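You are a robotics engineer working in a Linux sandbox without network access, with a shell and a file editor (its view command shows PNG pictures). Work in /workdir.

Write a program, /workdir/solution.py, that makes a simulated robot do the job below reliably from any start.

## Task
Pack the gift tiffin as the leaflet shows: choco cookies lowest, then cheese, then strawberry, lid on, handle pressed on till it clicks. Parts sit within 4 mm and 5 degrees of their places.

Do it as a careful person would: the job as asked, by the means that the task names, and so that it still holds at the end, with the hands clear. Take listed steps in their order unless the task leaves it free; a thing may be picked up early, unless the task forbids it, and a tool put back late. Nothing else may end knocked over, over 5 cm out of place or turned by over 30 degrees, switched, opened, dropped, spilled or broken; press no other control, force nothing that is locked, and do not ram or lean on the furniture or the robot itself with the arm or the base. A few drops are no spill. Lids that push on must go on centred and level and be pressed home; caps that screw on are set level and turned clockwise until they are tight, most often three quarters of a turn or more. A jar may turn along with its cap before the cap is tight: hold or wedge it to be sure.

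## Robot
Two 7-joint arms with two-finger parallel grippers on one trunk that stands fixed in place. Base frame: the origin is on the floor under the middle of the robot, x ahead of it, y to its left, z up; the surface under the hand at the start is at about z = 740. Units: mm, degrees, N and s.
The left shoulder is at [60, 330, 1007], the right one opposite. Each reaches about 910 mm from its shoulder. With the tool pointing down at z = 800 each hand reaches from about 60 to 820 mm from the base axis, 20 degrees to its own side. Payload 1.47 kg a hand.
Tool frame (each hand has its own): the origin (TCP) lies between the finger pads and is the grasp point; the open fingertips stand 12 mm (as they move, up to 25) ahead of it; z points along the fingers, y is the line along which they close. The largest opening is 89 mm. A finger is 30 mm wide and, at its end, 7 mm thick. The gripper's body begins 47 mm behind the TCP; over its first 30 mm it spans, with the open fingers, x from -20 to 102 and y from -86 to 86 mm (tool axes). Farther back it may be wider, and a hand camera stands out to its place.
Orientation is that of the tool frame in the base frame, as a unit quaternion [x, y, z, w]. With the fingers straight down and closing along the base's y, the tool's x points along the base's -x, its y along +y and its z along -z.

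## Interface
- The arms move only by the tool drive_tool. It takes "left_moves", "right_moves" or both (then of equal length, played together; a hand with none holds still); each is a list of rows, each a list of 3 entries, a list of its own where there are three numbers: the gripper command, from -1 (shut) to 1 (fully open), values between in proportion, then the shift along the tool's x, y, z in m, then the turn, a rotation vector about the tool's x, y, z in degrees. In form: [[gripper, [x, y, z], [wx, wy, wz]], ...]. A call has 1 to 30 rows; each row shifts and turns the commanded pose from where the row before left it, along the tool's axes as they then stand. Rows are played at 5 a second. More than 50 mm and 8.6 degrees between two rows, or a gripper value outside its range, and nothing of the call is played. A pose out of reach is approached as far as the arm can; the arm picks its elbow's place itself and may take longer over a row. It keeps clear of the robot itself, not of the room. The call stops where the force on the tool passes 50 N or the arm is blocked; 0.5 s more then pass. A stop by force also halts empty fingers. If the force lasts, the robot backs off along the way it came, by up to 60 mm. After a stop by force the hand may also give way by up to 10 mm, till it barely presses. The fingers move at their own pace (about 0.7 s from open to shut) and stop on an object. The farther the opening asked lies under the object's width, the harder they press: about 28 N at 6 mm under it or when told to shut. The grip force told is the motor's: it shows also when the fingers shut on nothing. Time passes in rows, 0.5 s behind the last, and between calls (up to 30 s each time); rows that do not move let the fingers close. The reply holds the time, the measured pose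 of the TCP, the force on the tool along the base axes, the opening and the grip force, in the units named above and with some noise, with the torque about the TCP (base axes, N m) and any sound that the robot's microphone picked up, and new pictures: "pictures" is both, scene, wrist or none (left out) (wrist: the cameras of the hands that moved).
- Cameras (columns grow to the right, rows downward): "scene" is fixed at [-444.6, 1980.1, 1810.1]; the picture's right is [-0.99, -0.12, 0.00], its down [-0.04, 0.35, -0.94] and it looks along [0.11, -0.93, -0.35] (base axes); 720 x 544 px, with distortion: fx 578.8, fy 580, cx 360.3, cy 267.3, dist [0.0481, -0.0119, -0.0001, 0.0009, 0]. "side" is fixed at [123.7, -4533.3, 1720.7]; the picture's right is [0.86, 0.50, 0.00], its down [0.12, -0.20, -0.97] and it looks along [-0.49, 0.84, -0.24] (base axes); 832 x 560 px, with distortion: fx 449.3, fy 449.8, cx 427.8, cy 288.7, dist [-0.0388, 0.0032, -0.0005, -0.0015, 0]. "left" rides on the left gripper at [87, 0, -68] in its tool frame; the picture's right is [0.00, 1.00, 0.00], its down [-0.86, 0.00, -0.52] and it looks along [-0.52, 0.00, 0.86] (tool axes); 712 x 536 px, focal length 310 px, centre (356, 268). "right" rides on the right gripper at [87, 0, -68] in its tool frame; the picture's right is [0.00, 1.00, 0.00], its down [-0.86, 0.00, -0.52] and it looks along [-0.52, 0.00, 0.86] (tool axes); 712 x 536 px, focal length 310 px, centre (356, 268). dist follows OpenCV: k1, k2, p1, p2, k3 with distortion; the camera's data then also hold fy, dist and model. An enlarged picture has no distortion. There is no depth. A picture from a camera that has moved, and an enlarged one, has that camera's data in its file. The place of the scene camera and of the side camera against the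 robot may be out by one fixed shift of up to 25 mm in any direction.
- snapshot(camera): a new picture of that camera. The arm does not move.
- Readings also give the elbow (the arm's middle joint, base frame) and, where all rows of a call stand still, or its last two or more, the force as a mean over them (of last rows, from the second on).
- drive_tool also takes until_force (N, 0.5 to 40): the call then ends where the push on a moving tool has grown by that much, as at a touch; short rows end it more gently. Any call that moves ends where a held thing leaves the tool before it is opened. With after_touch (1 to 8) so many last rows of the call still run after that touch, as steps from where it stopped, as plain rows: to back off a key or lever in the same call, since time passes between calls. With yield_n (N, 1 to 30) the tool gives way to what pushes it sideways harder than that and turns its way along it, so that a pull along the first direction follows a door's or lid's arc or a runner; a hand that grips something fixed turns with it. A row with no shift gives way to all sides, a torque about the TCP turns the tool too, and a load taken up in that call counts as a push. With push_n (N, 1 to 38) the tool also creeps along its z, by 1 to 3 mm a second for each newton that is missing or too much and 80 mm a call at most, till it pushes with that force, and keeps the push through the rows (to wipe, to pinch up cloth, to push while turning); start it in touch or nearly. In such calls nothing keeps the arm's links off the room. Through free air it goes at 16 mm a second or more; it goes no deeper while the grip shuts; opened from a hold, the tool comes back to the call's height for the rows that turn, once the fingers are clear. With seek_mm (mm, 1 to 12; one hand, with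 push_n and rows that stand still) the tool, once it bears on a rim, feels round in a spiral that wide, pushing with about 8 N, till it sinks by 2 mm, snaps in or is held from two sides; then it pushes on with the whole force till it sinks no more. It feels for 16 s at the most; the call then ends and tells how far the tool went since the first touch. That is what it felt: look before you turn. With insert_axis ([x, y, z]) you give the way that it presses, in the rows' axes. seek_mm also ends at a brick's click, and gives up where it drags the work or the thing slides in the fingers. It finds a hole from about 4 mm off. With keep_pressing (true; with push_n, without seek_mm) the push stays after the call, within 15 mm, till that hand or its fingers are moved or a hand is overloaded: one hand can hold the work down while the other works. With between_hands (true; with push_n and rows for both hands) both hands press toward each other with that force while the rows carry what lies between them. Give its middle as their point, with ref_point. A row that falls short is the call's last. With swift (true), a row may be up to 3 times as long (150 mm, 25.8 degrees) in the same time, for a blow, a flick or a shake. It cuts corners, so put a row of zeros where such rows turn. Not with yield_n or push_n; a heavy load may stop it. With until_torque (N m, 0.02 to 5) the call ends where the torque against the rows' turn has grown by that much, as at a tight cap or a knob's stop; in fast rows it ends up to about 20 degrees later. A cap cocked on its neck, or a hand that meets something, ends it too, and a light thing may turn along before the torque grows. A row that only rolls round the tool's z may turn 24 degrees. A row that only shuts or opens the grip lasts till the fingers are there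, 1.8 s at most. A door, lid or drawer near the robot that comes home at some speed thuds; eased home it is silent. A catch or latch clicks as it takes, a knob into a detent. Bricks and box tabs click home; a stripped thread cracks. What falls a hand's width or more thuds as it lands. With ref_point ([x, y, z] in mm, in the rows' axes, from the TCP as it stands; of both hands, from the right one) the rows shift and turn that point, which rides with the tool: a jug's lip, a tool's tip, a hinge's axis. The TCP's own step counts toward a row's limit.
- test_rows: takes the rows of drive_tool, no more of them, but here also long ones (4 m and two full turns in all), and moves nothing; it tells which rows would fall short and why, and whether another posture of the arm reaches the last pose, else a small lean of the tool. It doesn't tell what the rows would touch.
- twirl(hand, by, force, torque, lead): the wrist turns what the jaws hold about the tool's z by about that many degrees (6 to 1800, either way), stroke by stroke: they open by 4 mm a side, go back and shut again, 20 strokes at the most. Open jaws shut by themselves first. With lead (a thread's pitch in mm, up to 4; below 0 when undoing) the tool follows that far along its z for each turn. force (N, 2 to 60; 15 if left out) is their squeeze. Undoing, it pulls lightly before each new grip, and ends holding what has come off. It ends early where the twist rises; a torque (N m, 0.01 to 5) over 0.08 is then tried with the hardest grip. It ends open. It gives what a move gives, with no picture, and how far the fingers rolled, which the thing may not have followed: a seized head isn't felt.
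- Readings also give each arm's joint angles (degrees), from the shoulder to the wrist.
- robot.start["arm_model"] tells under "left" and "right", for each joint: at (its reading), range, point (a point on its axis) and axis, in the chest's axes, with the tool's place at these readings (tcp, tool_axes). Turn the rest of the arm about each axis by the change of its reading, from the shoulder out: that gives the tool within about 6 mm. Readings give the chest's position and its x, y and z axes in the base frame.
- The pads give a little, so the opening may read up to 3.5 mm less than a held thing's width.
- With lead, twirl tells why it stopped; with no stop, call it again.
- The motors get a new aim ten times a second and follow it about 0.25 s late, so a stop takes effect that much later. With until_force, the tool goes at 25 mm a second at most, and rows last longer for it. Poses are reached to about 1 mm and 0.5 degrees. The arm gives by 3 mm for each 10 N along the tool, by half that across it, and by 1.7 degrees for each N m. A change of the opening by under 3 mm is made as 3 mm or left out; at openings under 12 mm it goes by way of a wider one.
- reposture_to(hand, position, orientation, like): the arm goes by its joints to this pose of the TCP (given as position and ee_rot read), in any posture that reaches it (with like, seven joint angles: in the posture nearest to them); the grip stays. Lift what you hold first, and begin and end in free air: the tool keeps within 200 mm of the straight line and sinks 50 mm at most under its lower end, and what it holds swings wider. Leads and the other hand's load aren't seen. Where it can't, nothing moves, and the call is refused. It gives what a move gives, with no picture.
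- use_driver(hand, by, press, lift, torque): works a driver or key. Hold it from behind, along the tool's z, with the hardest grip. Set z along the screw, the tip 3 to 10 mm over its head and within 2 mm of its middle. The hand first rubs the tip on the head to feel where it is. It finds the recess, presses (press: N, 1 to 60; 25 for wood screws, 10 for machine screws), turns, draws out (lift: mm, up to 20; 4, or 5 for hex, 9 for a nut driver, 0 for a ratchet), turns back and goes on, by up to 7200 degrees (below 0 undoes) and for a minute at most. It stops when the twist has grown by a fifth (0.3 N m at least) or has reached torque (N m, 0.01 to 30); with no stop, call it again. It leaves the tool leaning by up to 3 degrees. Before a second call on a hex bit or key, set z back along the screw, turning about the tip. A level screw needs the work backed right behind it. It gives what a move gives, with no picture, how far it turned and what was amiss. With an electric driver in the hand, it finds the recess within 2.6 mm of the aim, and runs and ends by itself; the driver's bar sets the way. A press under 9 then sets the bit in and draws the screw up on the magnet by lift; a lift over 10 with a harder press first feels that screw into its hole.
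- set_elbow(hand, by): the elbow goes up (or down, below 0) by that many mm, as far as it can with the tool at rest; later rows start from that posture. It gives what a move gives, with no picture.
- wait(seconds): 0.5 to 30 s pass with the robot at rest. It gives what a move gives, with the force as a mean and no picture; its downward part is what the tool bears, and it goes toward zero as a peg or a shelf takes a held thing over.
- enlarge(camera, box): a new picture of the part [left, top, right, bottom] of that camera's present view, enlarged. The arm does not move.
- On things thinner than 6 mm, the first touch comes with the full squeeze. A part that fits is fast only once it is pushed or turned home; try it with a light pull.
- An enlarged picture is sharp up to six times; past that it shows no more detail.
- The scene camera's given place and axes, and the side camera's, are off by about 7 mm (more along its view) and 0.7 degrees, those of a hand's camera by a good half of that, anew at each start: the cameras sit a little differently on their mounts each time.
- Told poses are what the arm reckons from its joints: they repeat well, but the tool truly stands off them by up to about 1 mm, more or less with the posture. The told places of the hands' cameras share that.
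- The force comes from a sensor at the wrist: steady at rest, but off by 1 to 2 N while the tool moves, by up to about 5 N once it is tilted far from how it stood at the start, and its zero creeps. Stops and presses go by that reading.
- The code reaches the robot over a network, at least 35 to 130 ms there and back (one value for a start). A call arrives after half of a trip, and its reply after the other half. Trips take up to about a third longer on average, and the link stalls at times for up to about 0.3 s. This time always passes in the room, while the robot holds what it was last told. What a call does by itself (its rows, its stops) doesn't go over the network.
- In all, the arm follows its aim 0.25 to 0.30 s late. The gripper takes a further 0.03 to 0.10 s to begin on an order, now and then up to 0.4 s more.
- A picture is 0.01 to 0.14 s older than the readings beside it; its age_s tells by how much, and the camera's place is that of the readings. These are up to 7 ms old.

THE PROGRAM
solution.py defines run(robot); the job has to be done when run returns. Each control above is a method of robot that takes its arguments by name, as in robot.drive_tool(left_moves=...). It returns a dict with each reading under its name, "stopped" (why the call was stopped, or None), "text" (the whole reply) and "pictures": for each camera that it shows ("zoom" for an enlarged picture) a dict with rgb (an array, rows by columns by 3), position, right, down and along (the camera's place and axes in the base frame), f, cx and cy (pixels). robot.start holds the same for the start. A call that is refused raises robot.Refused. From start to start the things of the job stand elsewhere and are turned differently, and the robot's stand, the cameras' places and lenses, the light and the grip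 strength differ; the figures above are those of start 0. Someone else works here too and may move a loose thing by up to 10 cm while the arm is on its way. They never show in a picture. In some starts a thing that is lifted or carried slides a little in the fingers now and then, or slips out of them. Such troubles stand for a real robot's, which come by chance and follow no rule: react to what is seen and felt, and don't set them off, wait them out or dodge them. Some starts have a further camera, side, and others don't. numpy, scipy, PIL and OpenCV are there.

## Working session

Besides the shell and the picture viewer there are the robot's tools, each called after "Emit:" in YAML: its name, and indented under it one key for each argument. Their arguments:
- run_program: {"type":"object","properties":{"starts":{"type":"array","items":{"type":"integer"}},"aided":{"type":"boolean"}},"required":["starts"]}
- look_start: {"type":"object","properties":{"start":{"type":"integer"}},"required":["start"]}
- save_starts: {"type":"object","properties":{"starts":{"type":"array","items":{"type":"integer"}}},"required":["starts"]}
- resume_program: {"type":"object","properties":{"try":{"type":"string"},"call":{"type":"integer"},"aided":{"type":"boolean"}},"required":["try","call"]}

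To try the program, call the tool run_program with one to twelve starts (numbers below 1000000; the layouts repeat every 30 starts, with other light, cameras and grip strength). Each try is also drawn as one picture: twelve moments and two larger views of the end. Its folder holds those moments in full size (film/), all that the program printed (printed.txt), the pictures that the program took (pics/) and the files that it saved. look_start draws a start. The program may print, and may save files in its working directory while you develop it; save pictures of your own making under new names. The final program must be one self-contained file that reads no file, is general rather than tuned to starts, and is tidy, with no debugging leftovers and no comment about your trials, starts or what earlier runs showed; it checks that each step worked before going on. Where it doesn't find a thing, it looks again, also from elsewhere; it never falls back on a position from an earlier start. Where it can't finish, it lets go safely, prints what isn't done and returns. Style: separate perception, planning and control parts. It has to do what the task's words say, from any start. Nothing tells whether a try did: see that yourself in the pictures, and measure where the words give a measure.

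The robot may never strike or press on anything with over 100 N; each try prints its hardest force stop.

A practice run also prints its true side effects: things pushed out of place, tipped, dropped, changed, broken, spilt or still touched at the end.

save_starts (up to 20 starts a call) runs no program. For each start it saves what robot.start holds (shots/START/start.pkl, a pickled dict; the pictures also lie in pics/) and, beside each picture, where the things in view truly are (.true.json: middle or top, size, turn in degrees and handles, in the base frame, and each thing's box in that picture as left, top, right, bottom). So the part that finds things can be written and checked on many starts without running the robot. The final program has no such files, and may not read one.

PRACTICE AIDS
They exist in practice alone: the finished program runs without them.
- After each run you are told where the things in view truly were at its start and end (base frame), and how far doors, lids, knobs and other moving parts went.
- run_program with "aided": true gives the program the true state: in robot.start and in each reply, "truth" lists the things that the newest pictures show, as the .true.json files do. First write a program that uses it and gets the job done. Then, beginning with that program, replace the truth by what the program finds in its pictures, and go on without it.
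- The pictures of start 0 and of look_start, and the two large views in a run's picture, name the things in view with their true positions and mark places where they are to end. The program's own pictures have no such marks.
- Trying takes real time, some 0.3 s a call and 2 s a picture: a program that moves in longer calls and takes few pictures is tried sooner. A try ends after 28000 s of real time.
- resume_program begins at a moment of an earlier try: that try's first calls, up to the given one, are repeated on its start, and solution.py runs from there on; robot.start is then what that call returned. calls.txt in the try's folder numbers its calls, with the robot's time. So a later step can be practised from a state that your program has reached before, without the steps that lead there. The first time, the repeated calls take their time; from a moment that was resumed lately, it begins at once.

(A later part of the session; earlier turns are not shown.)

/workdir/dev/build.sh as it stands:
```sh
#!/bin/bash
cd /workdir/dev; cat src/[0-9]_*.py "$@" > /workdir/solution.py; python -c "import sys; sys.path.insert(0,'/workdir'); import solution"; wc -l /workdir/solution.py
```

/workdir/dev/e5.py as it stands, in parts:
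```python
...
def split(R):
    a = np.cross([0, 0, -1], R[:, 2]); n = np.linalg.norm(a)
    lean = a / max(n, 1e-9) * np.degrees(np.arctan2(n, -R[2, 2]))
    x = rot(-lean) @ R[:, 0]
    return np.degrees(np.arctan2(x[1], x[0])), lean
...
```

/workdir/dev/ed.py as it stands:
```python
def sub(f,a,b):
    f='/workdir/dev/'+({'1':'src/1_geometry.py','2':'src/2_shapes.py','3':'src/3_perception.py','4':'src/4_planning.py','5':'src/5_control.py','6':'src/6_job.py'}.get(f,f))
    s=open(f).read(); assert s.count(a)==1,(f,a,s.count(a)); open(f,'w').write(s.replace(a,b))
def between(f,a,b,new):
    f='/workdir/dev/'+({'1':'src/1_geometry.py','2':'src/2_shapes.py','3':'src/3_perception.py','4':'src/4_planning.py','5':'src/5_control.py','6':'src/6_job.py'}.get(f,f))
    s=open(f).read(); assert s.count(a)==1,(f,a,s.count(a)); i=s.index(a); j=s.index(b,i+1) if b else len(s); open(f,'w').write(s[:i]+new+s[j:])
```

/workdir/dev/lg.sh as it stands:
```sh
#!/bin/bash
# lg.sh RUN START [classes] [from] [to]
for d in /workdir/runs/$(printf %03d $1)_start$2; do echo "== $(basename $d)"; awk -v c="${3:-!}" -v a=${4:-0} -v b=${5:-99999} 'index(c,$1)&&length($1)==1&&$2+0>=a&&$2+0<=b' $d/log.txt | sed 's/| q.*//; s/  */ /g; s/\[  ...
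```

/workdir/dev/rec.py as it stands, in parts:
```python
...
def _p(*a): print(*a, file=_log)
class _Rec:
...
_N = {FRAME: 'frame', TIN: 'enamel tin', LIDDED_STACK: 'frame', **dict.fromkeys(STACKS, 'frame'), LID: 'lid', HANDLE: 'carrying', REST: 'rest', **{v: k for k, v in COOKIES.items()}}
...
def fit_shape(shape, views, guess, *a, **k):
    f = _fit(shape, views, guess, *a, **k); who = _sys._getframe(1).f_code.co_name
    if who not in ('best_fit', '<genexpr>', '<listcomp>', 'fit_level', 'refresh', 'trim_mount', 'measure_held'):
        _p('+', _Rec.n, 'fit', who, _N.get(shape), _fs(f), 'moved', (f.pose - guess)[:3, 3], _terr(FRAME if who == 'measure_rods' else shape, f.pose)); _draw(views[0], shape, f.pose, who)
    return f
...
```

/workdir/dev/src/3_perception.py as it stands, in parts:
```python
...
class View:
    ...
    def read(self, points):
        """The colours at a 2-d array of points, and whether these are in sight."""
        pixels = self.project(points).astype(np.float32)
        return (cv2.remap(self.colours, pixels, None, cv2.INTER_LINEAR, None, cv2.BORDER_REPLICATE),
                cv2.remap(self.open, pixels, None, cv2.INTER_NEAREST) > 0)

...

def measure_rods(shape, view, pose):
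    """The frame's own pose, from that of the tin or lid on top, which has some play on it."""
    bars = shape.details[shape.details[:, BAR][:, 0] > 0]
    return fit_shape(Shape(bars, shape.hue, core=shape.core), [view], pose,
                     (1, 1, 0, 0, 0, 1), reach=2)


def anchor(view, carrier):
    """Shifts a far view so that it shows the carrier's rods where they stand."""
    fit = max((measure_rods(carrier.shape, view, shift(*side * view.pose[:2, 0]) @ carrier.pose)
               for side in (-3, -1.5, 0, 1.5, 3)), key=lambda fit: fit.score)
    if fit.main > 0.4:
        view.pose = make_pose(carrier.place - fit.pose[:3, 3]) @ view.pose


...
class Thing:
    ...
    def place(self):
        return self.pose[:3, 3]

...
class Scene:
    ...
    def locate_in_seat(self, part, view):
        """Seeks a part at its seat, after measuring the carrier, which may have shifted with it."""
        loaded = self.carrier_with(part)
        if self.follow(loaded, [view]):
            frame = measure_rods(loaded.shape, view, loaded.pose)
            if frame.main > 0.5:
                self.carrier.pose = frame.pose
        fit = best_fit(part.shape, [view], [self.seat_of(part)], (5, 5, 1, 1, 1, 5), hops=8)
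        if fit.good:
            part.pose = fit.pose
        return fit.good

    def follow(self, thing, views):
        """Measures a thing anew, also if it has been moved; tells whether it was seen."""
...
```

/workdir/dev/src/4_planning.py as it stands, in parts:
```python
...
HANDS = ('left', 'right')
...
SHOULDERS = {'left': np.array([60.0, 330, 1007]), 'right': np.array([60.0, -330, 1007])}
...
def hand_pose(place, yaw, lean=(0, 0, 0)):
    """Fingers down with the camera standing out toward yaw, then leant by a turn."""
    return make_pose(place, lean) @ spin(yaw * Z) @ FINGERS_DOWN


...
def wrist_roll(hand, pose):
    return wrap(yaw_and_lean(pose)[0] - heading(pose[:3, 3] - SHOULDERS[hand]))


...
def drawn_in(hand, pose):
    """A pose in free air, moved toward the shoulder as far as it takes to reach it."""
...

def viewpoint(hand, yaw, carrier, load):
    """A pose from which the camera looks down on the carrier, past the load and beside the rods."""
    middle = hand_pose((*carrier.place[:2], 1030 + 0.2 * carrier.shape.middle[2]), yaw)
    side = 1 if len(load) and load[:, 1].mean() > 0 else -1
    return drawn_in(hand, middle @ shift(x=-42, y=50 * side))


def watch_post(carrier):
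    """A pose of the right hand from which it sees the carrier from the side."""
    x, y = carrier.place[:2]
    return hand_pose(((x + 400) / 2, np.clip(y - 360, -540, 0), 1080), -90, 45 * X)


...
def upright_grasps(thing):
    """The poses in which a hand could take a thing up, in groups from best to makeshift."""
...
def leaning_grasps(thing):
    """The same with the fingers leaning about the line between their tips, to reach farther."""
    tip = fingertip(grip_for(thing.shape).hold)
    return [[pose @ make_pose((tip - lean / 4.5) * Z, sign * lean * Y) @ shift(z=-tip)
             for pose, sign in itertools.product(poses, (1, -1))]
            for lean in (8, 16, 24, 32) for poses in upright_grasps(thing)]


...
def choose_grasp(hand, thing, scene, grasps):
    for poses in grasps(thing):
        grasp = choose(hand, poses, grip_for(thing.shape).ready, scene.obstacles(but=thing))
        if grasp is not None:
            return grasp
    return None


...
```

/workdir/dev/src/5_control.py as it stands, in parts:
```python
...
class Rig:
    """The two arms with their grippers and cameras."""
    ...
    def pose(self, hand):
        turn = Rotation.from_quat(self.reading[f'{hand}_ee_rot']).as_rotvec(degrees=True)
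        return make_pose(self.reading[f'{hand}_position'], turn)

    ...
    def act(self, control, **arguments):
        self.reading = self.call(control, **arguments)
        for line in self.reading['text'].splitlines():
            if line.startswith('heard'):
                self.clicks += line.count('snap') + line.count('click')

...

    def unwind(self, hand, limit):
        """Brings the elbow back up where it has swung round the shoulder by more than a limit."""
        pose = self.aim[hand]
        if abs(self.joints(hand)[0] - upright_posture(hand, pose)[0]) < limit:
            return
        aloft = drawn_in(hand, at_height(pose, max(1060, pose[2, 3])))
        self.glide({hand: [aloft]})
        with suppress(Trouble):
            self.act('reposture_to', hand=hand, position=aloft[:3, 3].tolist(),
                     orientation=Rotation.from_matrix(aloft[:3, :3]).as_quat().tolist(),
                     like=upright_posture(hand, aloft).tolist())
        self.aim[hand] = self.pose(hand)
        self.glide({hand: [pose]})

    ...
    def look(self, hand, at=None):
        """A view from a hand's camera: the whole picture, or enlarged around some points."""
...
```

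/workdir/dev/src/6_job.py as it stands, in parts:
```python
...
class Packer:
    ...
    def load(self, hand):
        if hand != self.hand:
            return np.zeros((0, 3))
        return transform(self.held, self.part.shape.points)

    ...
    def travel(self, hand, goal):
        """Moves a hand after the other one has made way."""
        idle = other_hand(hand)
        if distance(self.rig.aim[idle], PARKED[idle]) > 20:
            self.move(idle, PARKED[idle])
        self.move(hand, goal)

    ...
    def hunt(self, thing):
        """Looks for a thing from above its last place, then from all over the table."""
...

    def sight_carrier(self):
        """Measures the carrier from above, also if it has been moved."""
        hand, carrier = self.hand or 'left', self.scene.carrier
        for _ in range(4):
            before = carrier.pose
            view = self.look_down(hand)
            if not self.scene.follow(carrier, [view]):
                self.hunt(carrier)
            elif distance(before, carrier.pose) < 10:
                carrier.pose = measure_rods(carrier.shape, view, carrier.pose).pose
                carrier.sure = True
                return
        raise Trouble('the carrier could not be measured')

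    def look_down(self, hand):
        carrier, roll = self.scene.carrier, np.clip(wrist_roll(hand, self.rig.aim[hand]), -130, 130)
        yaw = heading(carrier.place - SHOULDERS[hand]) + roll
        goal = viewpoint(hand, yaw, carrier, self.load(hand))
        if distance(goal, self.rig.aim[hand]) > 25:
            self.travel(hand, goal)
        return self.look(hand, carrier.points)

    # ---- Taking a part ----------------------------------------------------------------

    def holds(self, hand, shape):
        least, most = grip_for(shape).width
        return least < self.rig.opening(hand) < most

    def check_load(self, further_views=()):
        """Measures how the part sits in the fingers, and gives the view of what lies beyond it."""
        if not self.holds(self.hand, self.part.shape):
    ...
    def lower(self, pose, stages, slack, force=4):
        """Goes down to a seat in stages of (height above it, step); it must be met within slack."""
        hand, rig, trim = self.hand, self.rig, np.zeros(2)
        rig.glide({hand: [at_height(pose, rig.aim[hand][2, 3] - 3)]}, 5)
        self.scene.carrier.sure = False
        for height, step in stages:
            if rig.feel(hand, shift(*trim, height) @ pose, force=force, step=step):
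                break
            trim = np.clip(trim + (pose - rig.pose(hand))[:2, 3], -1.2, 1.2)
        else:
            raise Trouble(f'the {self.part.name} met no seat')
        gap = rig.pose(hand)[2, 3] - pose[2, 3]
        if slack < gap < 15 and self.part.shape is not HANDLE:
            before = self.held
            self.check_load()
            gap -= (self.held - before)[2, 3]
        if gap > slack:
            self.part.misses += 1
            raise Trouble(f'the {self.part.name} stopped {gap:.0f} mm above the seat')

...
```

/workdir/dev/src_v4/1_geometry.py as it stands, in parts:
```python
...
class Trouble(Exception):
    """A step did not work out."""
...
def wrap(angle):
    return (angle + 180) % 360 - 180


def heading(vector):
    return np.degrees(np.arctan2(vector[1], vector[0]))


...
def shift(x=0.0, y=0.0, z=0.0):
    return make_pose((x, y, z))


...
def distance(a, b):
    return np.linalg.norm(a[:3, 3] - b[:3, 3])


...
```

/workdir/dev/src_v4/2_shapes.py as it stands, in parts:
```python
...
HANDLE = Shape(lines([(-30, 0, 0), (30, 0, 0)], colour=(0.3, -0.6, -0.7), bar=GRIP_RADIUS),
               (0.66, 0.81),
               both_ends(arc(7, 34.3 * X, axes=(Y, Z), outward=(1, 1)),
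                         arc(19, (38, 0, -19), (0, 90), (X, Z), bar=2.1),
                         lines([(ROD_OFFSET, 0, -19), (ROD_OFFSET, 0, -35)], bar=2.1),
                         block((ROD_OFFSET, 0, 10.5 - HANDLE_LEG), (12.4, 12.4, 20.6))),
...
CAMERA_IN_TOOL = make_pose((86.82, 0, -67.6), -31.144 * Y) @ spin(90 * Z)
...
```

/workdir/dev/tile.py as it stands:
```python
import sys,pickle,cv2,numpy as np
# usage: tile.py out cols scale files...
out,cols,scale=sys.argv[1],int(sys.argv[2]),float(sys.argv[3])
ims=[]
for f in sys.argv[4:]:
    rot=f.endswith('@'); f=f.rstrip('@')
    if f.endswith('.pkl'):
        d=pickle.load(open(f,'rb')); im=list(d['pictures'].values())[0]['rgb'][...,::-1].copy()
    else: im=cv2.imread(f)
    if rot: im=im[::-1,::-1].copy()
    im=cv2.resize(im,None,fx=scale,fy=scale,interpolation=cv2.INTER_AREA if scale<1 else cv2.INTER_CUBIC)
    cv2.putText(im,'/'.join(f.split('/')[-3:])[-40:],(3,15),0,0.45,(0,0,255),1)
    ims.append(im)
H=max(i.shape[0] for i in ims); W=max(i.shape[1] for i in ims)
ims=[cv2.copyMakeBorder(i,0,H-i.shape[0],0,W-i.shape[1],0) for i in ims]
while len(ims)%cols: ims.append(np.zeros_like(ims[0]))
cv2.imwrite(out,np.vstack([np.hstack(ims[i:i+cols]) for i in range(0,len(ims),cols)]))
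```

```bash
cd /workdir/dev; ./lg.sh 22 86 '!>+' 222 332 | cut -c1-175 | grep -v recover; grep -E "^. 21[3-7] " ../runs/022_start84/log.txt | sed 's/  */ /g; s/\[ /[/g; s/ F .*| q/ q/' | cut -c1-150
```

```text
== 022_start86
+ 223 held carrying 0.97 0.88 vis 0.28 hue 0.11 slid [0.3 0.5 1.5] [0.8 -0.1 -0.2] ERR [-0.3 0.1 -0.9] yaw -0.5 tilt 86.7/88
> 223 hand_over
+ 226 held carrying 0.90 0.86 vis 0.30 hue 0.30 slid [-0. -0. -0.] [-0. -0.1 0.] ERR [-0.2 0.3 -0.5] yaw 0.2 tilt 53.4/54
> 233 seat
+ 237 fit measure_rods None 0.55 0.55 vis 1.00 hue 0.20 moved [-0.2 0.1 0.] ERR [3.5 -1.6 0.5] yaw -1.9 tilt 0.0/0
+ 237 fit measure_rods None 0.74 0.74 vis 1.00 hue 0.18 moved [-1.7 0.8 0.] ERR [0.4 -1. 0.5] yaw -3.6 tilt 0.0/0
+ 237 fit measure_rods None 0.95 0.95 vis 1.00 hue 0.19 moved [-1.5 0.1 0.] ERR [-0.9 -1.6 0.5] yaw -1.0 tilt 0.0/0
+ 237 fit measure_rods None 0.96 0.96 vis 1.00 hue 0.19 moved [-0.1 -0.1 0.] ERR [-0.9 -1.8 0.5] yaw -1.1 tilt 0.0/0
+ 237 fit measure_rods None 0.96 0.96 vis 1.00 hue 0.18 moved [1.3 -0.4 -0.] ERR [-1. -2.1 0.5] yaw -1.2 tilt 0.0/0
+ 238 held carrying 0.80 0.80 vis 0.54 hue 0.65 slid [1.4 -0. -0.3] [0.6 -0.2 0.] ERR [0.4 -1.5 0.4] yaw 0.4 tilt 0.5/1
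+ 238 fit line_up frame 0.99 0.91 vis 0.79 hue 0.09 moved [-0.8 -0.3 0.] ERR [-0.2 -2. 0.5] yaw -0.1 tilt 0.0/0
+ 242 t511 drive l n25 [548. 249.4 972.] e [0.6 0.3 19.7] 0.1 F [0.2 0. 0.6] w 17.6 27.8 TOUCH 
! 242 TROUBLE the handle stopped 14 mm above the seat
+ 243 t512 wait l n0 [546.7 249.4 971.9] e [-1.3 -0. -0.1] 0.1 F [-0.1 0.5 0.3] w 17.6 27.7 
> 244 seat
+ 247 fit follow frame 0.96 0.71 vis 0.78 hue 0.05 moved [-0.5 -0.1 0.] ERR [0.1 -1.8 0.5] yaw -1.7 tilt 0.0/0
+ 247 fit measure_rods None 0.90 0.90 vis 1.00 hue 0.20 moved [-0.1 0.3 -0.] ERR [0. -1.6 0.5] yaw -1.9 tilt 0.0/0
+ 251 fit measure_rods None 0.52 0.52 vis 1.00 hue 0.22 moved [0.5 -0.1 -0.] ERR [3.5 -1.7 0.5] yaw -1.8 tilt 0.0/0
+ 251 fit measure_rods None 0.75 0.75 vis 1.00 hue 0.19 moved [-1. 0.6 0.] ERR [0.5 -1. 0.5] yaw -3.7 tilt 0.0/0
+ 251 fit measure_rods None 0.96 0.96 vis 1.00 hue 0.20 moved [-0.8 -0. 0.] ERR [-0.8 -1.6 0.5] yaw -1.1 tilt 0.0/0
+ 251 fit measure_rods None 0.96 0.96 vis 1.00 hue 0.19 moved [0.6 -0.3 -0.] ERR [-0.9 -1.9 0.5] yaw -1.1 tilt 0.0/0
+ 251 fit measure_rods None 0.84 0.84 vis 1.00 hue 0.17 moved [0.2 0.5 -0.] ERR [-2.8 -1.1 0.5] yaw -4.4 tilt 0.0/0
+ 252 held carrying 0.83 0.83 vis 0.54 hue 0.66 slid [-0.9 0. 0.2] [0. 0.2 -0.] ERR [-0.2 -0.1 -0.1] yaw -0.0 tilt 0.5/1
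+ 252 fit line_up frame 0.97 0.95 vis 0.80 hue 0.06 moved [0. -0.3 0.] ERR [0. -1.9 0.5] yaw 0.2 tilt 0.0/0
+ 256 t533 drive l n25 [547.6 249.1 971.6] e [0.5 0.2 19.1] 0.6 F [-0.4 0.3 0.4] w 17.6 27.9 TOUCH 
! 256 TROUBLE the handle stopped 13 mm above the seat
+ 257 t534 wait l n0 [546.9 248.7 971.7] e [-0.7 -0.4 0.1] 0.7 F [-0.2 0.1 0.7] w 17.6 28.1 
> 258 seat
+ 261 fit follow frame 0.98 0.73 vis 0.80 hue 0.06 moved [0.2 -0.3 0.] ERR [0.2 -1.9 0.5] yaw -1.8 tilt 0.0/0
+ 261 fit measure_rods None 0.88 0.88 vis 1.00 hue 0.16 moved [-0. 0.3 -0.] ERR [0.1 -1.7 0.5] yaw -2.1 tilt 0.0/0
+ 265 fit measure_rods None 0.54 0.54 vis 1.00 hue 0.21 moved [0.3 -0.1 -0.] ERR [3.5 -1.8 0.5] yaw -1.9 tilt 0.0/0
+ 265 fit measure_rods None 0.74 0.74 vis 1.00 hue 0.19 moved [-1.2 0.6 0.] ERR [0.5 -1.1 0.5] yaw -3.7 tilt 0.0/0
+ 265 fit measure_rods None 0.96 0.96 vis 1.00 hue 0.20 moved [-1. -0. 0.] ERR [-0.9 -1.7 0.5] yaw -1.1 tilt 0.0/0
+ 265 fit measure_rods None 0.96 0.96 vis 1.00 hue 0.20 moved [0.4 -0.3 -0.] ERR [-0.9 -2. 0.5] yaw -1.1 tilt 0.0/0
+ 265 fit measure_rods None 0.88 0.88 vis 1.00 hue 0.19 moved [-0.2 0.5 -0.] ERR [-3. -1.1 0.5] yaw -4.6 tilt 0.0/0
+ 266 held carrying 0.81 0.81 vis 0.54 hue 0.66 slid [0.1 -0. -0.3] [0.1 0.1 -0.] ERR [0.6 -0.9 -0.5] yaw 0.2 tilt 0.0/1
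+ 266 fit line_up frame 0.96 0.93 vis 0.80 hue 0.09 moved [-0.1 -0.2 -0.] ERR [0. -1.9 0.5] yaw 0.2 tilt 0.0/0
+ 270 t555 drive l n25 [549.9 249.3 972.3] e [0.4 -0.1 20.] 0.2 F [-0.1 0.5 0.9] w 17.6 28.1 TOUCH 
! 270 TROUBLE the handle stopped 14 mm above the seat
+ 271 t556 wait l n0 [549.9 249.3 972.3] e [0. 0. 0.] 0.0 F [-0.3 0.5 0.8] w 17.6 28.4 
> 272 seat
+ 275 fit follow frame 0.98 0.72 vis 0.80 hue 0.06 moved [0.2 -0.4 0.] ERR [0.4 -2. 0.5] yaw -1.8 tilt 0.0/0
+ 275 fit measure_rods None 0.86 0.86 vis 1.00 hue 0.18 moved [0. 0.3 -0.] ERR [0.4 -1.7 0.5] yaw -2.1 tilt 0.0/0
+ 279 fit measure_rods None 0.52 0.52 vis 1.00 hue 0.21 moved [-0. -0. 0.] ERR [3.4 -1.8 0.5] yaw -1.9 tilt 0.0/0
+ 279 fit measure_rods None 0.73 0.73 vis 1.00 hue 0.19 moved [-0.7 0.8 0.] ERR [1.1 -0.9 0.5] yaw -5.4 tilt 0.0/0
+ 279 fit measure_rods None 0.97 0.97 vis 1.00 hue 0.20 moved [-1.4 0. 0.] ERR [-1. -1.7 0.5] yaw -1.1 tilt 0.0/0
+ 279 fit measure_rods None 0.97 0.97 vis 1.00 hue 0.20 moved [0. -0.2 0.] ERR [-1.1 -1.9 0.5] yaw -1.2 tilt 0.0/0
+ 279 fit measure_rods None 0.97 0.97 vis 1.00 hue 0.20 moved [1.4 -0.5 -0.] ERR [-1.2 -2.2 0.5] yaw -1.2 tilt 0.0/0
+ 280 held carrying 0.81 0.81 vis 0.54 hue 0.66 slid [0.2 -0. 0.3] [0.3 0.1 0.] ERR [0.2 -0.9 -0.] yaw -0.2 tilt 0.1/1
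+ 280 fit line_up frame 0.97 0.94 vis 0.79 hue 0.08 moved [-0.5 -0.1 0.] ERR [-0.2 -1.8 0.5] yaw 0.1 tilt 0.0/0
+ 284 t577 drive l n25 [544.9 250.1 971.2] e [0.1 0.8 18.6] 0.6 F [0. 1.1 -0.1] w 17.6 27.8 TOUCH 
! 284 TROUBLE the handle stopped 13 mm above the seat
+ 285 t578 wait l n0 [544.6 249.5 971.9] e [-0.3 -0.6 0.7] 0.5 F [0.3 0.6 0.6] w 17.6 28.0 
> 286 seat
+ 289 fit follow frame 0.98 0.71 vis 0.80 hue 0.05 moved [-0.4 -0.6 0.] ERR [-0.1 -2.3 0.5] yaw -1.8 tilt 0.0/0
+ 289 fit measure_rods None 0.89 0.89 vis 1.00 hue 0.17 moved [-0.1 0.3 -0.] ERR [-0.2 -2. 0.5] yaw -2.0 tilt 0.0/0
+ 293 fit measure_rods None 0.51 0.51 vis 1.00 hue 0.21 moved [0.5 -0.2 -0.] ERR [3.4 -2.2 0.5] yaw -1.8 tilt 0.0/0
+ 293 fit measure_rods None 0.75 0.75 vis 1.00 hue 0.19 moved [-1. 0.6 0.] ERR [0.4 -1.5 0.5] yaw -3.8 tilt 0.0/0
+ 293 fit measure_rods None 0.96 0.96 vis 1.00 hue 0.19 moved [-0.8 -0.1 0.] ERR [-1. -2.1 0.5] yaw -1.1 tilt 0.0/0
+ 293 fit measure_rods None 0.96 0.96 vis 1.00 hue 0.19 moved [0.6 -0.3 -0.] ERR [-1.1 -2.3 0.5] yaw -1.2 tilt 0.0/0
+ 293 fit measure_rods None 0.62 0.62 vis 1.00 hue 0.20 moved [-1.3 0.6 0.] ERR [-4.4 -1.5 0.5] yaw -3.5 tilt 0.0/0
+ 294 held carrying 0.82 0.82 vis 0.54 hue 0.66 slid [-0.4 0. 0.] [-0.8 0.2 0.] ERR [-0.2 -0.4 -1.] yaw -0.1 tilt 0.8/2
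+ 294 fit line_up frame 0.97 0.93 vis 0.79 hue 0.08 moved [0.2 0.2 -0.] ERR [0.1 -1.8 0.5] yaw 0.2 tilt 0.0/0
+ 298 t602 drive l n25 [547.1 250.3 959.9] e [-0.2 -1.1 7.3] 0.2 F [0. 0.4 1.4] w 17.6 27.6 TOUCH 
+ 312 fit follow frame 0.86 0.55 vis 1.00 hue 0.21 moved [0. -0.4 0.] ERR [-0.1 -2.4 0.5] yaw -1.2 tilt 0.0/0
+ 312 fit measure_rods None 0.66 0.66 vis 1.00 hue 0.18 moved [-0.2 0.6 -0.] ERR [-0.3 -1.8 0.5] yaw -1.7 tilt 0.0/0
+ 312 best locate_in_seat carrying 0.97 0.85 vis 1.00 hue 0.02 moved [-0.2 1.2 0.2] tilt 0.3 ERR [-0.4 -1.6 -1.3] yaw -0.0 tilt 0.3/0
! 312 push_home handle
+ 315 t630 drive l n27 [555.3 242.9 979.2] e [-0.1 0.5 7.5] 0.3 F [0.1 0.2 0.9] w 0.0 21.9 TOUCH 
! 323 t640 drive l n3 [555.6 242.6 977.5] e [2.9 -1.4 14.3] 0.7 F [-2.4 0.6 20.3] w 0.0 22.1 heard: snap 
+ 327 fit follow frame 0.87 0.59 vis 1.00 hue 0.20 moved [0.4 -0.6 0.] ERR [0. -2.4 0.5] yaw -1.2 tilt 0.0/0
+ 327 fit measure_rods None 0.66 0.66 vis 1.00 hue 0.16 moved [0.3 0.3 -0.] ERR [0.3 -2.1 0.5] yaw -1.5 tilt 0.0/0
+ 327 best locate_in_seat carrying 0.95 0.84 vis 1.00 hue 0.01 moved [-0.5 1.2 -1.1] tilt 0.3 ERR [-0.1 -0.8 -1.6] yaw 0.0 tilt 0.3/0
+ 328 t647 wait l n0 [553.2 306.9 1056.5] e [-0.1 0.2 -0.3] 0.2 F [0. 0.5 -0.3] w 0.0 20.8 
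! 213 held carrying 0.93 0.79 vis 0.40 hue 0.13 slid [-1.1 0.2 1.2] [-2.2 4.2 1.1] ERR [-0.3 -0.5 -3. ] yaw -0.5 tilt 99.9/102
> 213 hand_over
. 214 t434 drive r n18 [406.9 -90.8 1026.4] e [0.7 -0.5 0.4] 0.1 q [-126 36 155 151 10 29 -135] el 1273
. 215 t435 drive r n3 [406.7 -90.5 1060.2] e [0.3 -0. 0.2] 0.1 q [-126 37 157 147 8 35 -132] el 1269
! 216 reposture_to REFUSED it found no way there; nothing moved
! 216 TROUBLE the robot refused a call: it found no way there; nothing moved
. 217 t436 drive r n3 [406.3 -90.6 1026.4] e [-0.1 -0.1 0.3] 0.1 q [-126 36 155 151 10 29 -135] el 1273
```

```bash
cd /workdir/dev; ./lg.sh 22 86 '+' 0 222 | grep -E "fit (follow|measure_rods|line_up)" | sed 's/vis.*ERR/ERR/' | cut -c1-90 | paste - - | column -t -s$'\t' | head -30; ./lg.sh 22 51 '!>+' 236 290 | grep -v "measure_rods None 0.[0-7]" | cut -c1-150 | head -36; ls ../runs/022_start86/o24[67]*
```

```text
== 022_start51
+ 241 fit follow frame 0.98 0.74 vis 1.00 hue 0.04 moved [0. -1.7 0.] ERR [-0.5 -1.1 -0.5] yaw -1.3 tilt 0.0/0
+ 241 fit measure_rods None 0.83 0.83 vis 1.00 hue 0.13 moved [0.2 0.1 0.] ERR [-0.3 -1. -0.5] yaw -1.5 tilt 0.0/0
+ 241 best locate_in_seat lid 0.99 0.95 vis 1.00 hue 0.04 moved [-0.2 -0.2 0.4] tilt 0.3 ERR [-0.5 -0.2 -0.1] yaw 0.0 tilt 0.3/0
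+ 242 fit follow frame 0.98 0.73 vis 1.00 hue 0.05 moved [-0.2 0. 0.] ERR [-0.5 -0.9 -0.5] yaw -1.3 tilt 0.0/0
+ 242 fit measure_rods None 0.81 0.81 vis 1.00 hue 0.13 moved [0.1 0.1 0.] ERR [-0.3 -0.8 -0.5] yaw -1.5 tilt 0.0/0
> 242 pick handle right
+ 245 fit follow carrying 0.85 0.77 vis 1.00 hue 0.08 moved [-0.2 -0.2 -0.] ERR [-0.2 -0.3 0.3] yaw 0.4 tilt 85.5/88
+ 247 fit follow carrying 0.78 0.83 vis 1.00 hue 0.04 moved [-0.6 0.6 -0.1] ERR [-1. -0.3 0.1] yaw -0.9 tilt 85.3/88
+ 251 held carrying 0.91 0.88 vis 0.47 hue 0.16 slid [-0.6 0.4 1.] [-0. 1.2 -0.3] ERR [-0.3 -0.9 -0.7] yaw -0.7 tilt 85.4/88
> 251 hand_over
+ 254 held carrying 0.91 0.87 vis 0.47 hue 0.20 slid [0.3 -0.3 2.2] [-3.4 -2.3 0.5] ERR [-0.6 0.4 -0.4] yaw -0.1 tilt 55.3/54
> 261 seat
+ 265 fit measure_rods None 0.95 0.95 vis 1.00 hue 0.43 moved [-1.1 0.7 -0.] ERR [0.1 -0.1 -0.5] yaw -0.4 tilt 0.0/0
+ 265 fit measure_rods None 0.95 0.95 vis 1.00 hue 0.42 moved [0.4 0.5 0.] ERR [0. -0.3 -0.5] yaw -0.4 tilt 0.0/0
+ 265 fit measure_rods None 0.95 0.95 vis 1.00 hue 0.41 moved [1.8 0.3 0.] ERR [-0. -0.5 -0.5] yaw -0.4 tilt 0.0/0
! 266 held carrying 0.82 0.82 vis 0.57 hue 0.65 slid [0.3 0.2 0.] [7.9 -1.5 0.4] ERR [0. 0.2 -0.7] yaw 0.1 tilt 7.9/8
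+ 266 fit line_up frame 0.97 0.92 vis 0.77 hue 0.09 moved [-0.2 0.1 -0.] ERR [-0.5 -0.7 -0.5] yaw 0.7 tilt 0.0/0
+ 268 fit measure_rods None 0.96 0.96 vis 1.00 hue 0.45 moved [-1.3 0.8 -0.] ERR [-0.1 -0. -0.5] yaw -0.3 tilt 0.0/0
+ 268 fit measure_rods None 0.96 0.96 vis 1.00 hue 0.43 moved [0.1 0.6 -0.] ERR [-0.2 -0.2 -0.5] yaw -0.3 tilt 0.0/0
+ 268 fit measure_rods None 0.94 0.94 vis 1.00 hue 0.42 moved [1.5 0.4 0.] ERR [-0.3 -0.5 -0.5] yaw -0.3 tilt 0.0/0
+ 269 held carrying 0.83 0.83 vis 0.57 hue 0.65 slid [0. -0. 0.1] [0. 0. 0.] ERR [-0.6 0.9 -0.6] yaw -0.3 tilt 0.0/0
+ 269 fit line_up frame 0.96 0.83 vis 0.73 hue 0.09 moved [-0.1 0.3 -0.] ERR [-0.4 -0.5 -0.5] yaw 0.6 tilt 0.0/0
+ 273 t545 drive l n25 [601.6 94.7 973.5] e [0.8 -0.9 19.3] 0.5 F [-1.3 0.2 1.7] w 17.7 27.9 TOUCH 
! 273 TROUBLE the handle stopped 13 mm above the seat
> 273 recover handle
+ 274 t546 wait l n0 [601.6 94.8 973.5] e [0. 0.1 0.] 0.0 F [-1.2 -0.1 1.5] w 17.7 27.7 
> 275 seat
+ 278 fit follow frame 0.70 0.87 vis 0.82 hue 0.03 moved [0.4 0.6 0.] ERR [0.1 -0.2 0.5] yaw -0.7 tilt 0.0/0
+ 278 fit measure_rods None 0.96 0.96 vis 1.00 hue 0.10 moved [0.2 0.3 0.] ERR [0.3 0.1 0.5] yaw -0.8 tilt 0.0/0
+ 282 fit measure_rods None 0.98 0.98 vis 1.00 hue 0.72 moved [-1.7 0.6 -0.] ERR [0.1 0.6 0.5] yaw -0.3 tilt 0.0/0
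+ 282 fit measure_rods None 0.98 0.98 vis 1.00 hue 0.69 moved [-0.3 0.3 -0.] ERR [0. 0.4 0.5] yaw -0.2 tilt 0.0/0
+ 282 fit measure_rods None 0.97 0.97 vis 1.00 hue 0.66 moved [1.1 0.1 0.] ERR [-0.1 0.2 0.5] yaw -0.2 tilt 0.0/0
+ 282 fit measure_rods None 0.97 0.97 vis 1.00 hue 0.61 moved [2.6 -0.1 0.] ERR [-0.2 -0. 0.5] yaw -0.2 tilt 0.0/0
! 283 held carrying 0.82 0.82 vis 0.59 hue 0.65 slid [0.3 -0. 2.7] [1. -1.6 -0.] ERR [0.4 0.1 -1.] yaw 0.0 tilt 2.0/2
+ 283 fit line_up frame 0.97 0.80 vis 0.74 hue 0.09 moved [-0.8 -0.7 -0.] ERR [-0.5 -0.6 0.5] yaw -0.1 tilt 0.0/0
../runs/022_start86/o247_follow.jpg
../runs/022_start86/o247_measure_rods.jpgbash: column: command not found
```

```bash
cd /workdir/dev; ./lg.sh 22 86 '+' 0 222 | grep -E "fit (follow|measure_rods|line_up)" | sed 's/vis.*ERR/ERR/; s/ tilt.*//; s/^+ //; s/fit //' | cut -c1-90 | paste - - - | head -30; cd ../runs/022_start86; python ../../dev/tile.py ../../dev/a.png 2 1 o247_follow.jpg o247_measure_rods.jpg o252_held0.jpg o252_held1.jpg
```

```text
22 follow frame 0.90 0.94 ERR [-0.6 -1.5 0.5] yaw 0.2	22 measure_rods None 0.96 0.96 ERR [-0.5 -1.4 0.5] yaw 0.2	24 follow enamel tin 0.82 0.79 ERR [-0. -0.9 0.5] yaw -0.0
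26 follow enamel tin 0.95 0.91 ERR [-0.2 -0.3 0.5] yaw -0.0	33 line_up frame 0.83 0.92 ERR [-0.8 -1.8 0.5] yaw 0.3	44 follow frame 0.97 0.77 ERR [0. -2.6 -0.5] yaw -0.7
44 measure_rods None 0.94 0.94 ERR [0.3 -2. -0.5] yaw -1.2	45 follow frame 0.97 0.79 ERR [0. -2.5 -0.5] yaw -0.7	45 measure_rods None 0.95 0.95 ERR [0.3 -2. -0.5] yaw -1.2
47 follow choco 0.90 0.69 ERR [-0.3 -1.3 -0.] yaw 0.0	49 follow choco 0.04 0.05 ERR [-39.9 33.4 -0.] yaw 0.0	62 follow choco 0.90 0.69 ERR [-1.1 -1.1 -0.] yaw 0.0
64 follow choco 0.78 0.93 ERR [-1.1 -0.9 -0.] yaw 0.0	71 line_up frame 0.94 0.77 ERR [-0.3 -2.5 -0.5] yaw -0.3	82 follow frame 0.97 0.82 ERR [0.1 -2.6 -0.5] yaw -0.6
82 measure_rods None 0.95 0.95 ERR [0.5 -1.9 -0.5] yaw -0.8	83 follow frame 0.97 0.82 ERR [0.1 -2.5 -0.5] yaw -0.6	83 measure_rods None 0.93 0.93 ERR [0.5 -1.9 -0.5] yaw -0.8
85 follow enamel tin 0.90 0.81 ERR [0. -0.2 0.5] yaw -0.2	87 follow enamel tin 0.95 0.94 ERR [-0. 0.2 0.5] yaw -0.3	94 line_up frame 0.94 0.78 ERR [-0.1 -1.8 -0.5] yaw -1.0
105 follow frame 0.97 0.84 ERR [0.1 -1.3 0.5] yaw -1.0	105 measure_rods None 0.94 0.94 ERR [0.1 -1. 0.5] yaw -1.2	106 follow frame 0.97 0.84 ERR [0. -1.3 0.5] yaw -1.0
106 measure_rods None 0.95 0.95 ERR [0. -1.1 0.5] yaw -1.2	108 follow cheese 0.90 0.79 ERR [-1.2 -1.6 0.] yaw 0.0	110 follow cheese 0.84 0.94 ERR [-1.2 -1.2 -0.] yaw 0.0
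117 line_up frame 0.93 0.80 ERR [-0. -1.6 0.5] yaw -0.7	128 follow frame 0.97 0.80 ERR [-0.2 -1.7 0.5] yaw -0.7	128 measure_rods None 0.94 0.94 ERR [-0. -1. 0.5] yaw -0.9
129 follow frame 0.97 0.79 ERR [-0.2 -1.7 0.5] yaw -0.7	129 measure_rods None 0.93 0.93 ERR [0.1 -1. 0.5] yaw -1.0	131 follow enamel tin 0.82 0.81 ERR [1.3 -1.1 0.5] yaw -0.1
133 follow enamel tin 0.96 0.91 ERR [0.6 -0.6 0.5] yaw 0.0	140 line_up frame 0.91 0.85 ERR [-0.1 -1. 0.5] yaw -0.9	151 follow frame 0.97 0.87 ERR [-0.1 -1.1 0.5] yaw -0.8
151 measure_rods None 0.95 0.95 ERR [-0.1 -0.9 0.5] yaw -1.0	152 follow frame 0.96 0.87 ERR [-0.1 -1.2 0.5] yaw -0.8	152 measure_rods None 0.96 0.96 ERR [-0.1 -1. 0.5] yaw -1.0
154 follow strawberry 0.96 0.73 ERR [-0.5 -1.6 -0.] yaw 0.0	156 follow strawberry 0.87 0.93 ERR [-0.4 -1.4 -0.] yaw 0.0	163 line_up frame 0.89 0.85 ERR [-0.2 -1.1 0.5] yaw -0.0
174 follow frame 0.97 0.83 ERR [-0.3 -1.7 0.5] yaw -0.6	174 measure_rods None 0.94 0.94 ERR [-0. -1. 0.5] yaw -1.0	175 follow frame 0.97 0.83 ERR [-0.3 -1.7 0.5] yaw -0.6
175 measure_rods None 0.96 0.96 ERR [-0. -1.1 0.5] yaw -1.0	177 follow lid 0.95 0.98 ERR [-0.3 -0.9 0.5] yaw 0.0	179 follow lid 0.98 0.98 ERR [-0.3 -0.9 0.5] yaw 0.0
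186 line_up frame 0.88 0.80 ERR [-0.5 -1.5 0.5] yaw 0.8	213 follow frame 0.96 0.72 ERR [0.3 -2.5 0.5] yaw -1.2	213 measure_rods None 0.96 0.96 ERR [0.7 -1.7 0.5] yaw -1.6
214 follow frame 0.96 0.73 ERR [0.3 -2.5 0.5] yaw -1.3	214 measure_rods None 0.96 0.96 ERR [0.6 -1.7 0.5] yaw -1.7	217 follow carrying 0.87 0.77 ERR [-0.2 0.1 0.] yaw 0.2
219 follow carrying 0.90 0.87 ERR [0.1 -0.4 -0.2] yaw 0.3		
```

View /workdir/dev/a.png

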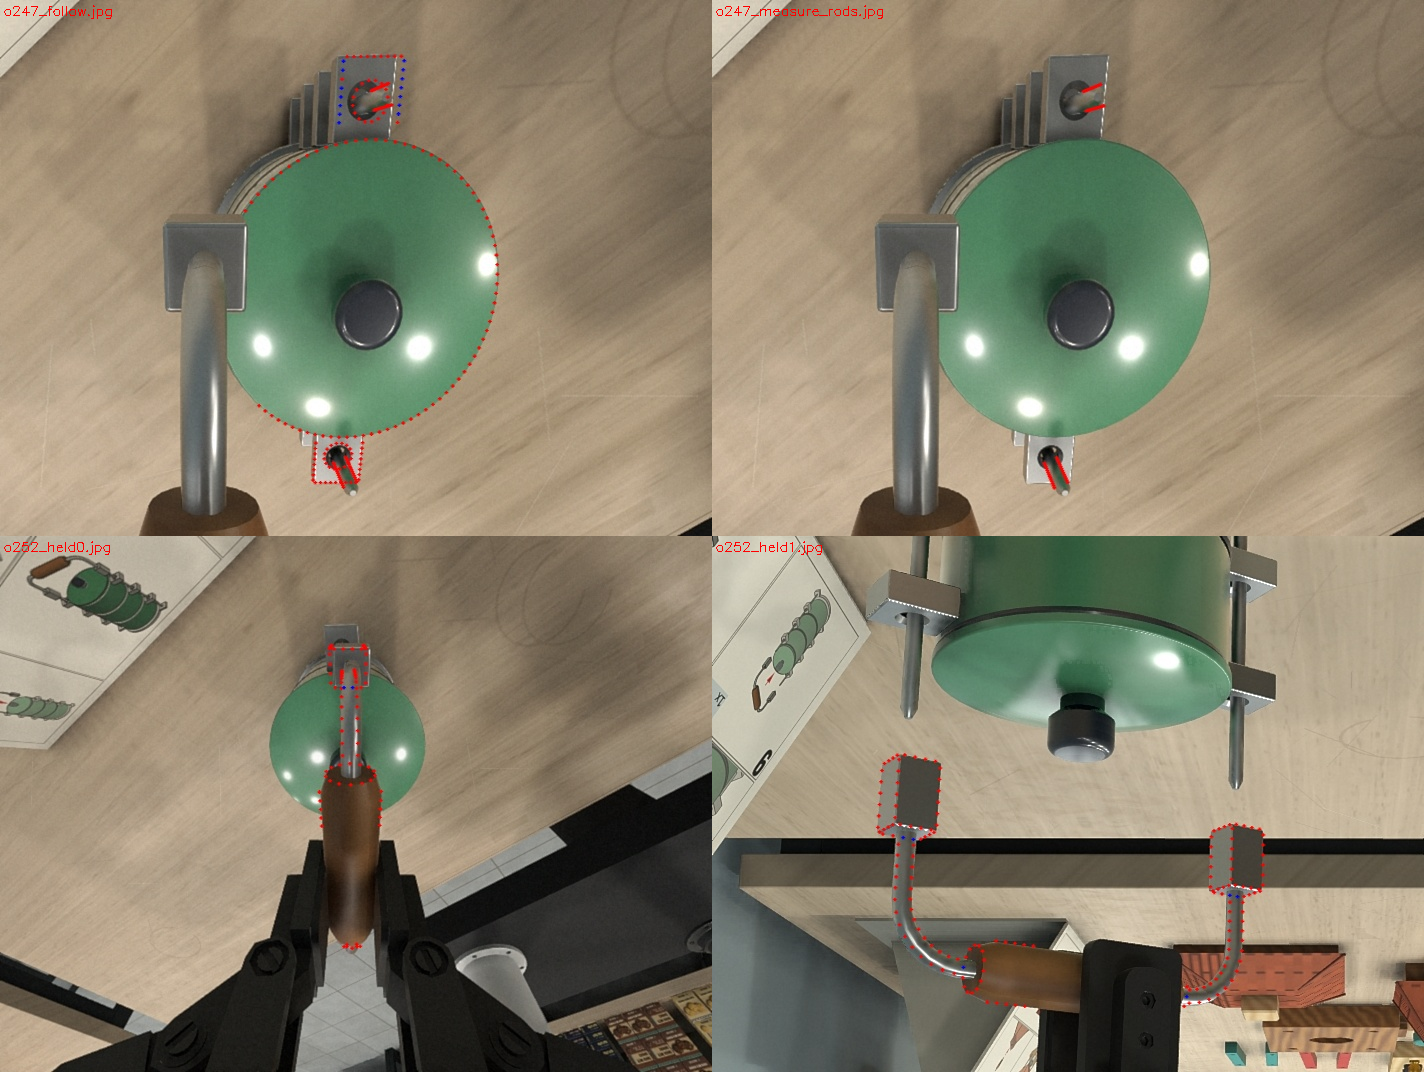

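```bash
cd /workdir/dev; cat > x2.py <<'E'

def run(robot):
    rig = Rig(robot); rig.asked['left'] = 0
    def show(): print(rig.reading['time'], rig.reading['left_position'], rig.reading['left_wrist_force'], rig.reading['left_grip_width'], rig.reading['stopped'])
    show()
    rig.act('drive_tool', left_moves=[[-1, [0, 0, 0], [0, 0, 0]]] * 5, push_n=10, seek_mm=4, insert_axis=(-rig.pose('left')[2, :3]).tolist())
    show(); print([l for l in rig.reading['text'].splitlines() if not l.startswith(('left_', 'right_', 'chest'))])
E
./build.sh x2.py
```

```text
1685 /workdir/solution.py
```

Emit:
resume_program:
  try: "022_start86"
  call: 242

```text
start 86: the program ran to its end; ended at 516 s after 1 calls; force stops 0; side effects: tiffin handle is still touched; picture: runs/023_start86/film.png
truly, at the start (base frame, mm): tiffin carrier frame middle [556.0, 244.0, 820.0], turned -37.0 degrees; enamel tin middle [499.0, 502.0, 762.0], turned -59.0 degrees; choco cookie stack middle [340.0, -59.0, 754.0], turned 104.0 degrees; enamel tin middle [379.0, 222.0, 762.0], turned 105.0 degrees; cheese cookie stack middle [442.0, -256.0, 754.0], turned 56.0 degrees; enamel tin middle [641.0, 706.0, 762.0], turned -166.0 degrees; strawberry cookie stack middle [458.0, 65.0, 754.0], turned 42.0 degrees; enamel lid middle [565.0, 83.0, 756.0], turned 92.0 degrees; carrying handle middle [662.0, -62.0, 748.0], turned 122.0 degrees; handle rest middle [570.0, -100.0, 752.0], turned -90.0 degrees
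truly, at the end (base frame, mm): tiffin carrier frame middle [556.0, 243.0, 820.0], turned -37.0 degrees; enamel tin middle [557.0, 243.0, 809.0], turned -37.0 degrees; choco cookie stack middle [555.0, 243.0, 766.0], turned 141.0 degrees; enamel tin middle [557.0, 243.0, 767.0], turned 143.0 degrees; cheese cookie stack middle [556.0, 243.0, 808.0], turned 115.0 degrees; enamel tin middle [557.0, 243.0, 851.0], turned 143.0 degrees; strawberry cookie stack middle [556.0, 243.0, 850.0], turned 42.0 degrees; enamel lid middle [557.0, 242.0, 884.0], turned 112.0 degrees; carrying handle middle [556.0, 244.0, 922.0], turned 143.0 degrees; tiffin leaflet middle [797.0, 293.0, 873.0], turned -93.0 degrees; handle rest middle [570.0, -100.0, 752.0], turned -90.0 degrees
510.7 [547.8, 249.2, 971.7] [0.2, 0.0, 0.6] 17.6 stopped in row 9 (left hand): the force on the tool changed by as much as was asked; the commanded pose now lies on the row's line, as far along as the tool got
515.9 [547.5, 250.6, 959.4] [0.0, -0.1, 0.8] 17.6 stopped in row 5 (left hand): it sank and bears again, or is held from two sides; the commanded pose is now the measured one
['time: 515.9', "left joints allow a turn about the tool's z of: [140.0, -200.0]", 'the left tool went since the first touch: [0.1, 0.9, -11.9]', 'stopped in row 5 (left hand): it sank and bears again, or is held from two sides; the commanded pose is now the measured one']
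```

```bash
cd /workdir/dev; python - <<'E'
from ed import *
between('4','def viewpoint(hand, yaw, carrier, load):','def watch_post','''def viewpoints(hand, present, carrier, load):
    """Two poses, the nearer first, with the camera above either side of the carrier."""
    aside = shift(x=-42, y=50 if len(load) and load[:, 1].mean() > 0 else -50)
    outward = heading(carrier.place - SHOULDERS[hand])
    roll = heading(carrier.pose[:, 1]) + heading((aside @ CAMERA_IN_TOOL)[:, 3]) - outward
    rolls = np.clip(wrap(roll + np.array([0, 180])), -145, 145)
    middle = (*carrier.place[:2], 1030 + 0.2 * carrier.shape.middle[2])
    return [drawn_in(hand, hand_pose(middle, outward + roll) @ aside)
            for roll in rolls[np.argsort(np.abs(rolls - wrist_roll(hand, present)))]]


''')
sub('3','''def measure_rods(shape, view, pose):''','''def measure_rods(shape, views, pose):''')
sub('3','''core=shape.core), [view], pose,
                     (1, 1, 0, 0, 0, 1), reach=2)''','''core=shape.core), views, pose,
                     (1, 1, 0, 0, 0, 1), reach=2)''')
sub('3',"measure_rods(carrier.shape, view, shift","measure_rods(carrier.shape, [view], shift")
sub('3',"measure_rods(loaded.shape, view, loaded.pose)","measure_rods(loaded.shape, [view], loaded.pose)")
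between('6','    def sight_carrier(self):','    # ---- Taking a part','''    def look_down(self, hand, side=0):
        """A view of the carrier from above its nearer side, or its farther one."""
        carrier = self.scene.carrier
        goal = viewpoints(hand, self.rig.aim[hand], carrier, self.load(hand))[side]
        if distance(goal @ CAMERA_IN_TOOL, self.rig.aim[hand] @ CAMERA_IN_TOOL) > 15:
            self.travel(hand, goal)
        return self.look(hand, carrier.points)

    def sight_carrier(self):
        """Measures the carrier from two sides, also if it has been moved."""
        hand, carrier = self.hand or 'left', self.scene.carrier
        for _ in range(4):
            before, view = carrier.pose, self.look_down(hand)
            if not self.scene.follow(carrier, [view]):
                self.hunt(carrier)
            elif distance(before, carrier.pose) < 10:
                views = [view, self.look_down(hand, side=1)]
                carrier.pose = measure_rods(carrier.shape, views, carrier.pose).pose
                carrier.sure = True
                return
        raise Trouble('the carrier could not be measured')

''')
sub('5','''    def unwind(self, hand, limit):''','''    def seek(self, hand):
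        """Feels round under a light push till what the hand holds sinks onto its pegs."""
        rows = {f'{hand}_moves': [[-1, [0, 0, 0], [0, 0, 0]]] * 5}
        self.act('drive_tool', **rows, push_n=10, seek_mm=4,
                 insert_axis=(-self.aim[hand][2, :3]).tolist())
        self.aim[hand] = self.pose(hand)

    def unwind(self, hand, limit):''')
sub('6','''        gap = rig.pose(hand)[2, 3] - pose[2, 3]
        if slack < gap < 15 and self.part.shape is not HANDLE:
            before = self.held
            self.check_load()
            gap -= (self.held - before)[2, 3]
        if gap > slack:''','''        held = self.held
        if slack < (rig.pose(hand) - pose)[2, 3] < 17:
            if self.part.shape is HANDLE:
                rig.seek(hand)
            else:
                self.check_load()
        gap = (rig.pose(hand) - pose)[2, 3] - (self.held - held)[2, 3]
        if gap > slack:''')
sub('rec.py',"""    if who not in ('best_fit', '<genexpr>', '<listcomp>', 'fit_level', 'refresh', 'trim_mount', 'measure_held'):""",
"""    if who not in ('best_fit', '<genexpr>', '<listcomp>', 'fit_level', 'refresh', 'trim_mount', 'measure_held') and _sys._getframe(2).f_code.co_name != '<genexpr>':""")
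sub('rec.py',"""_p('+', _Rec.n, 'fit', who, _N.get(shape),""","""_p('+', _Rec.n, 'fit', who, _N.get(shape, len(views)),""")
E
cat > inj2.py <<'E'
_ct = choose_taker
def _lean(n):
    def grasps(thing):
        k = len(upright_grasps(thing)); return leaning_grasps(thing)[n * k:(n + 1) * k]
    return grasps
_done = []
def choose_taker(part, scene):
    if part not in _done:
        _done.append(part); g = _lean(1 + int(scene.carrier.place[0] > 450))
        for hand in HANDS:
            if choose_grasp(hand, part, scene, g) is not None: return hand, g
    return _ct(part, scene)
E
./build.sh inj2.py rec.py
cat > cerr.py <<'E'
import sys,glob,re,numpy as np
np.set_printoptions(precision=2,suppress=True,linewidth=150)
for run in sys.argv[1:]:
    E=[]
    for d in sorted(glob.glob(f'/workdir/runs/{int(run):03d}_start*')):
        L=open(d+'/log.txt').read().splitlines(); last=None; e=[]
        for l in L:
            m=re.search(r'fit measure_rods .*ERR \[(.*?)\] yaw (\S+)',l)
            if m: last=[*map(float,m.group(1).split()[:2]),float(m.group(2))]
            if re.match(r'> \d+ pick',l) and last: e.append(last); last=None
        E+=e; print(d[-8:],len(e),'mean',np.mean(e,0),'max',np.abs(e).max(0),'last',e[-1])
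    print(run,'rms',np.sqrt(np.mean(np.square(E),0)))
E
python cerr.py 22
```

```text
1796 /workdir/solution.py
_start45 8 mean [-1.88  0.86 -0.54] max [2.7 1.2 1. ] last [-1.0, 0.3, -1.0]
_start51 8 mean [-0.24  0.47 -0.35] max [0.5 0.9 1.5] last [-0.3, -0.8, -1.5]
_start79 8 mean [-0.16 -0.78 -0.5 ] max [1.6 1.7 0.8] last [-1.6, -1.7, -0.7]
_start83 8 mean [-0.47 -0.71 -0.17] max [0.8 0.9 0.5] last [-0.0, -0.9, -0.5]
_start84 8 mean [-0.35 -0.9  -0.47] max [0.6 1.3 0.8] last [-0.0, -0.5, -0.8]
_start85 8 mean [-0.54 -0.04 -0.04] max [0.8 0.3 0.6] last [-0.3, -0.2, -0.3]
_start86 8 mean [ 0.11 -1.4  -0.96] max [0.6 2.  1.7] last [0.6, -1.7, -1.7]
_start87 8 mean [-0.47  1.25  0.56] max [0.6 1.6 1. ] last [-0.3, 1.0, 0.0]
22 rms [0.82 0.95 0.62]
```

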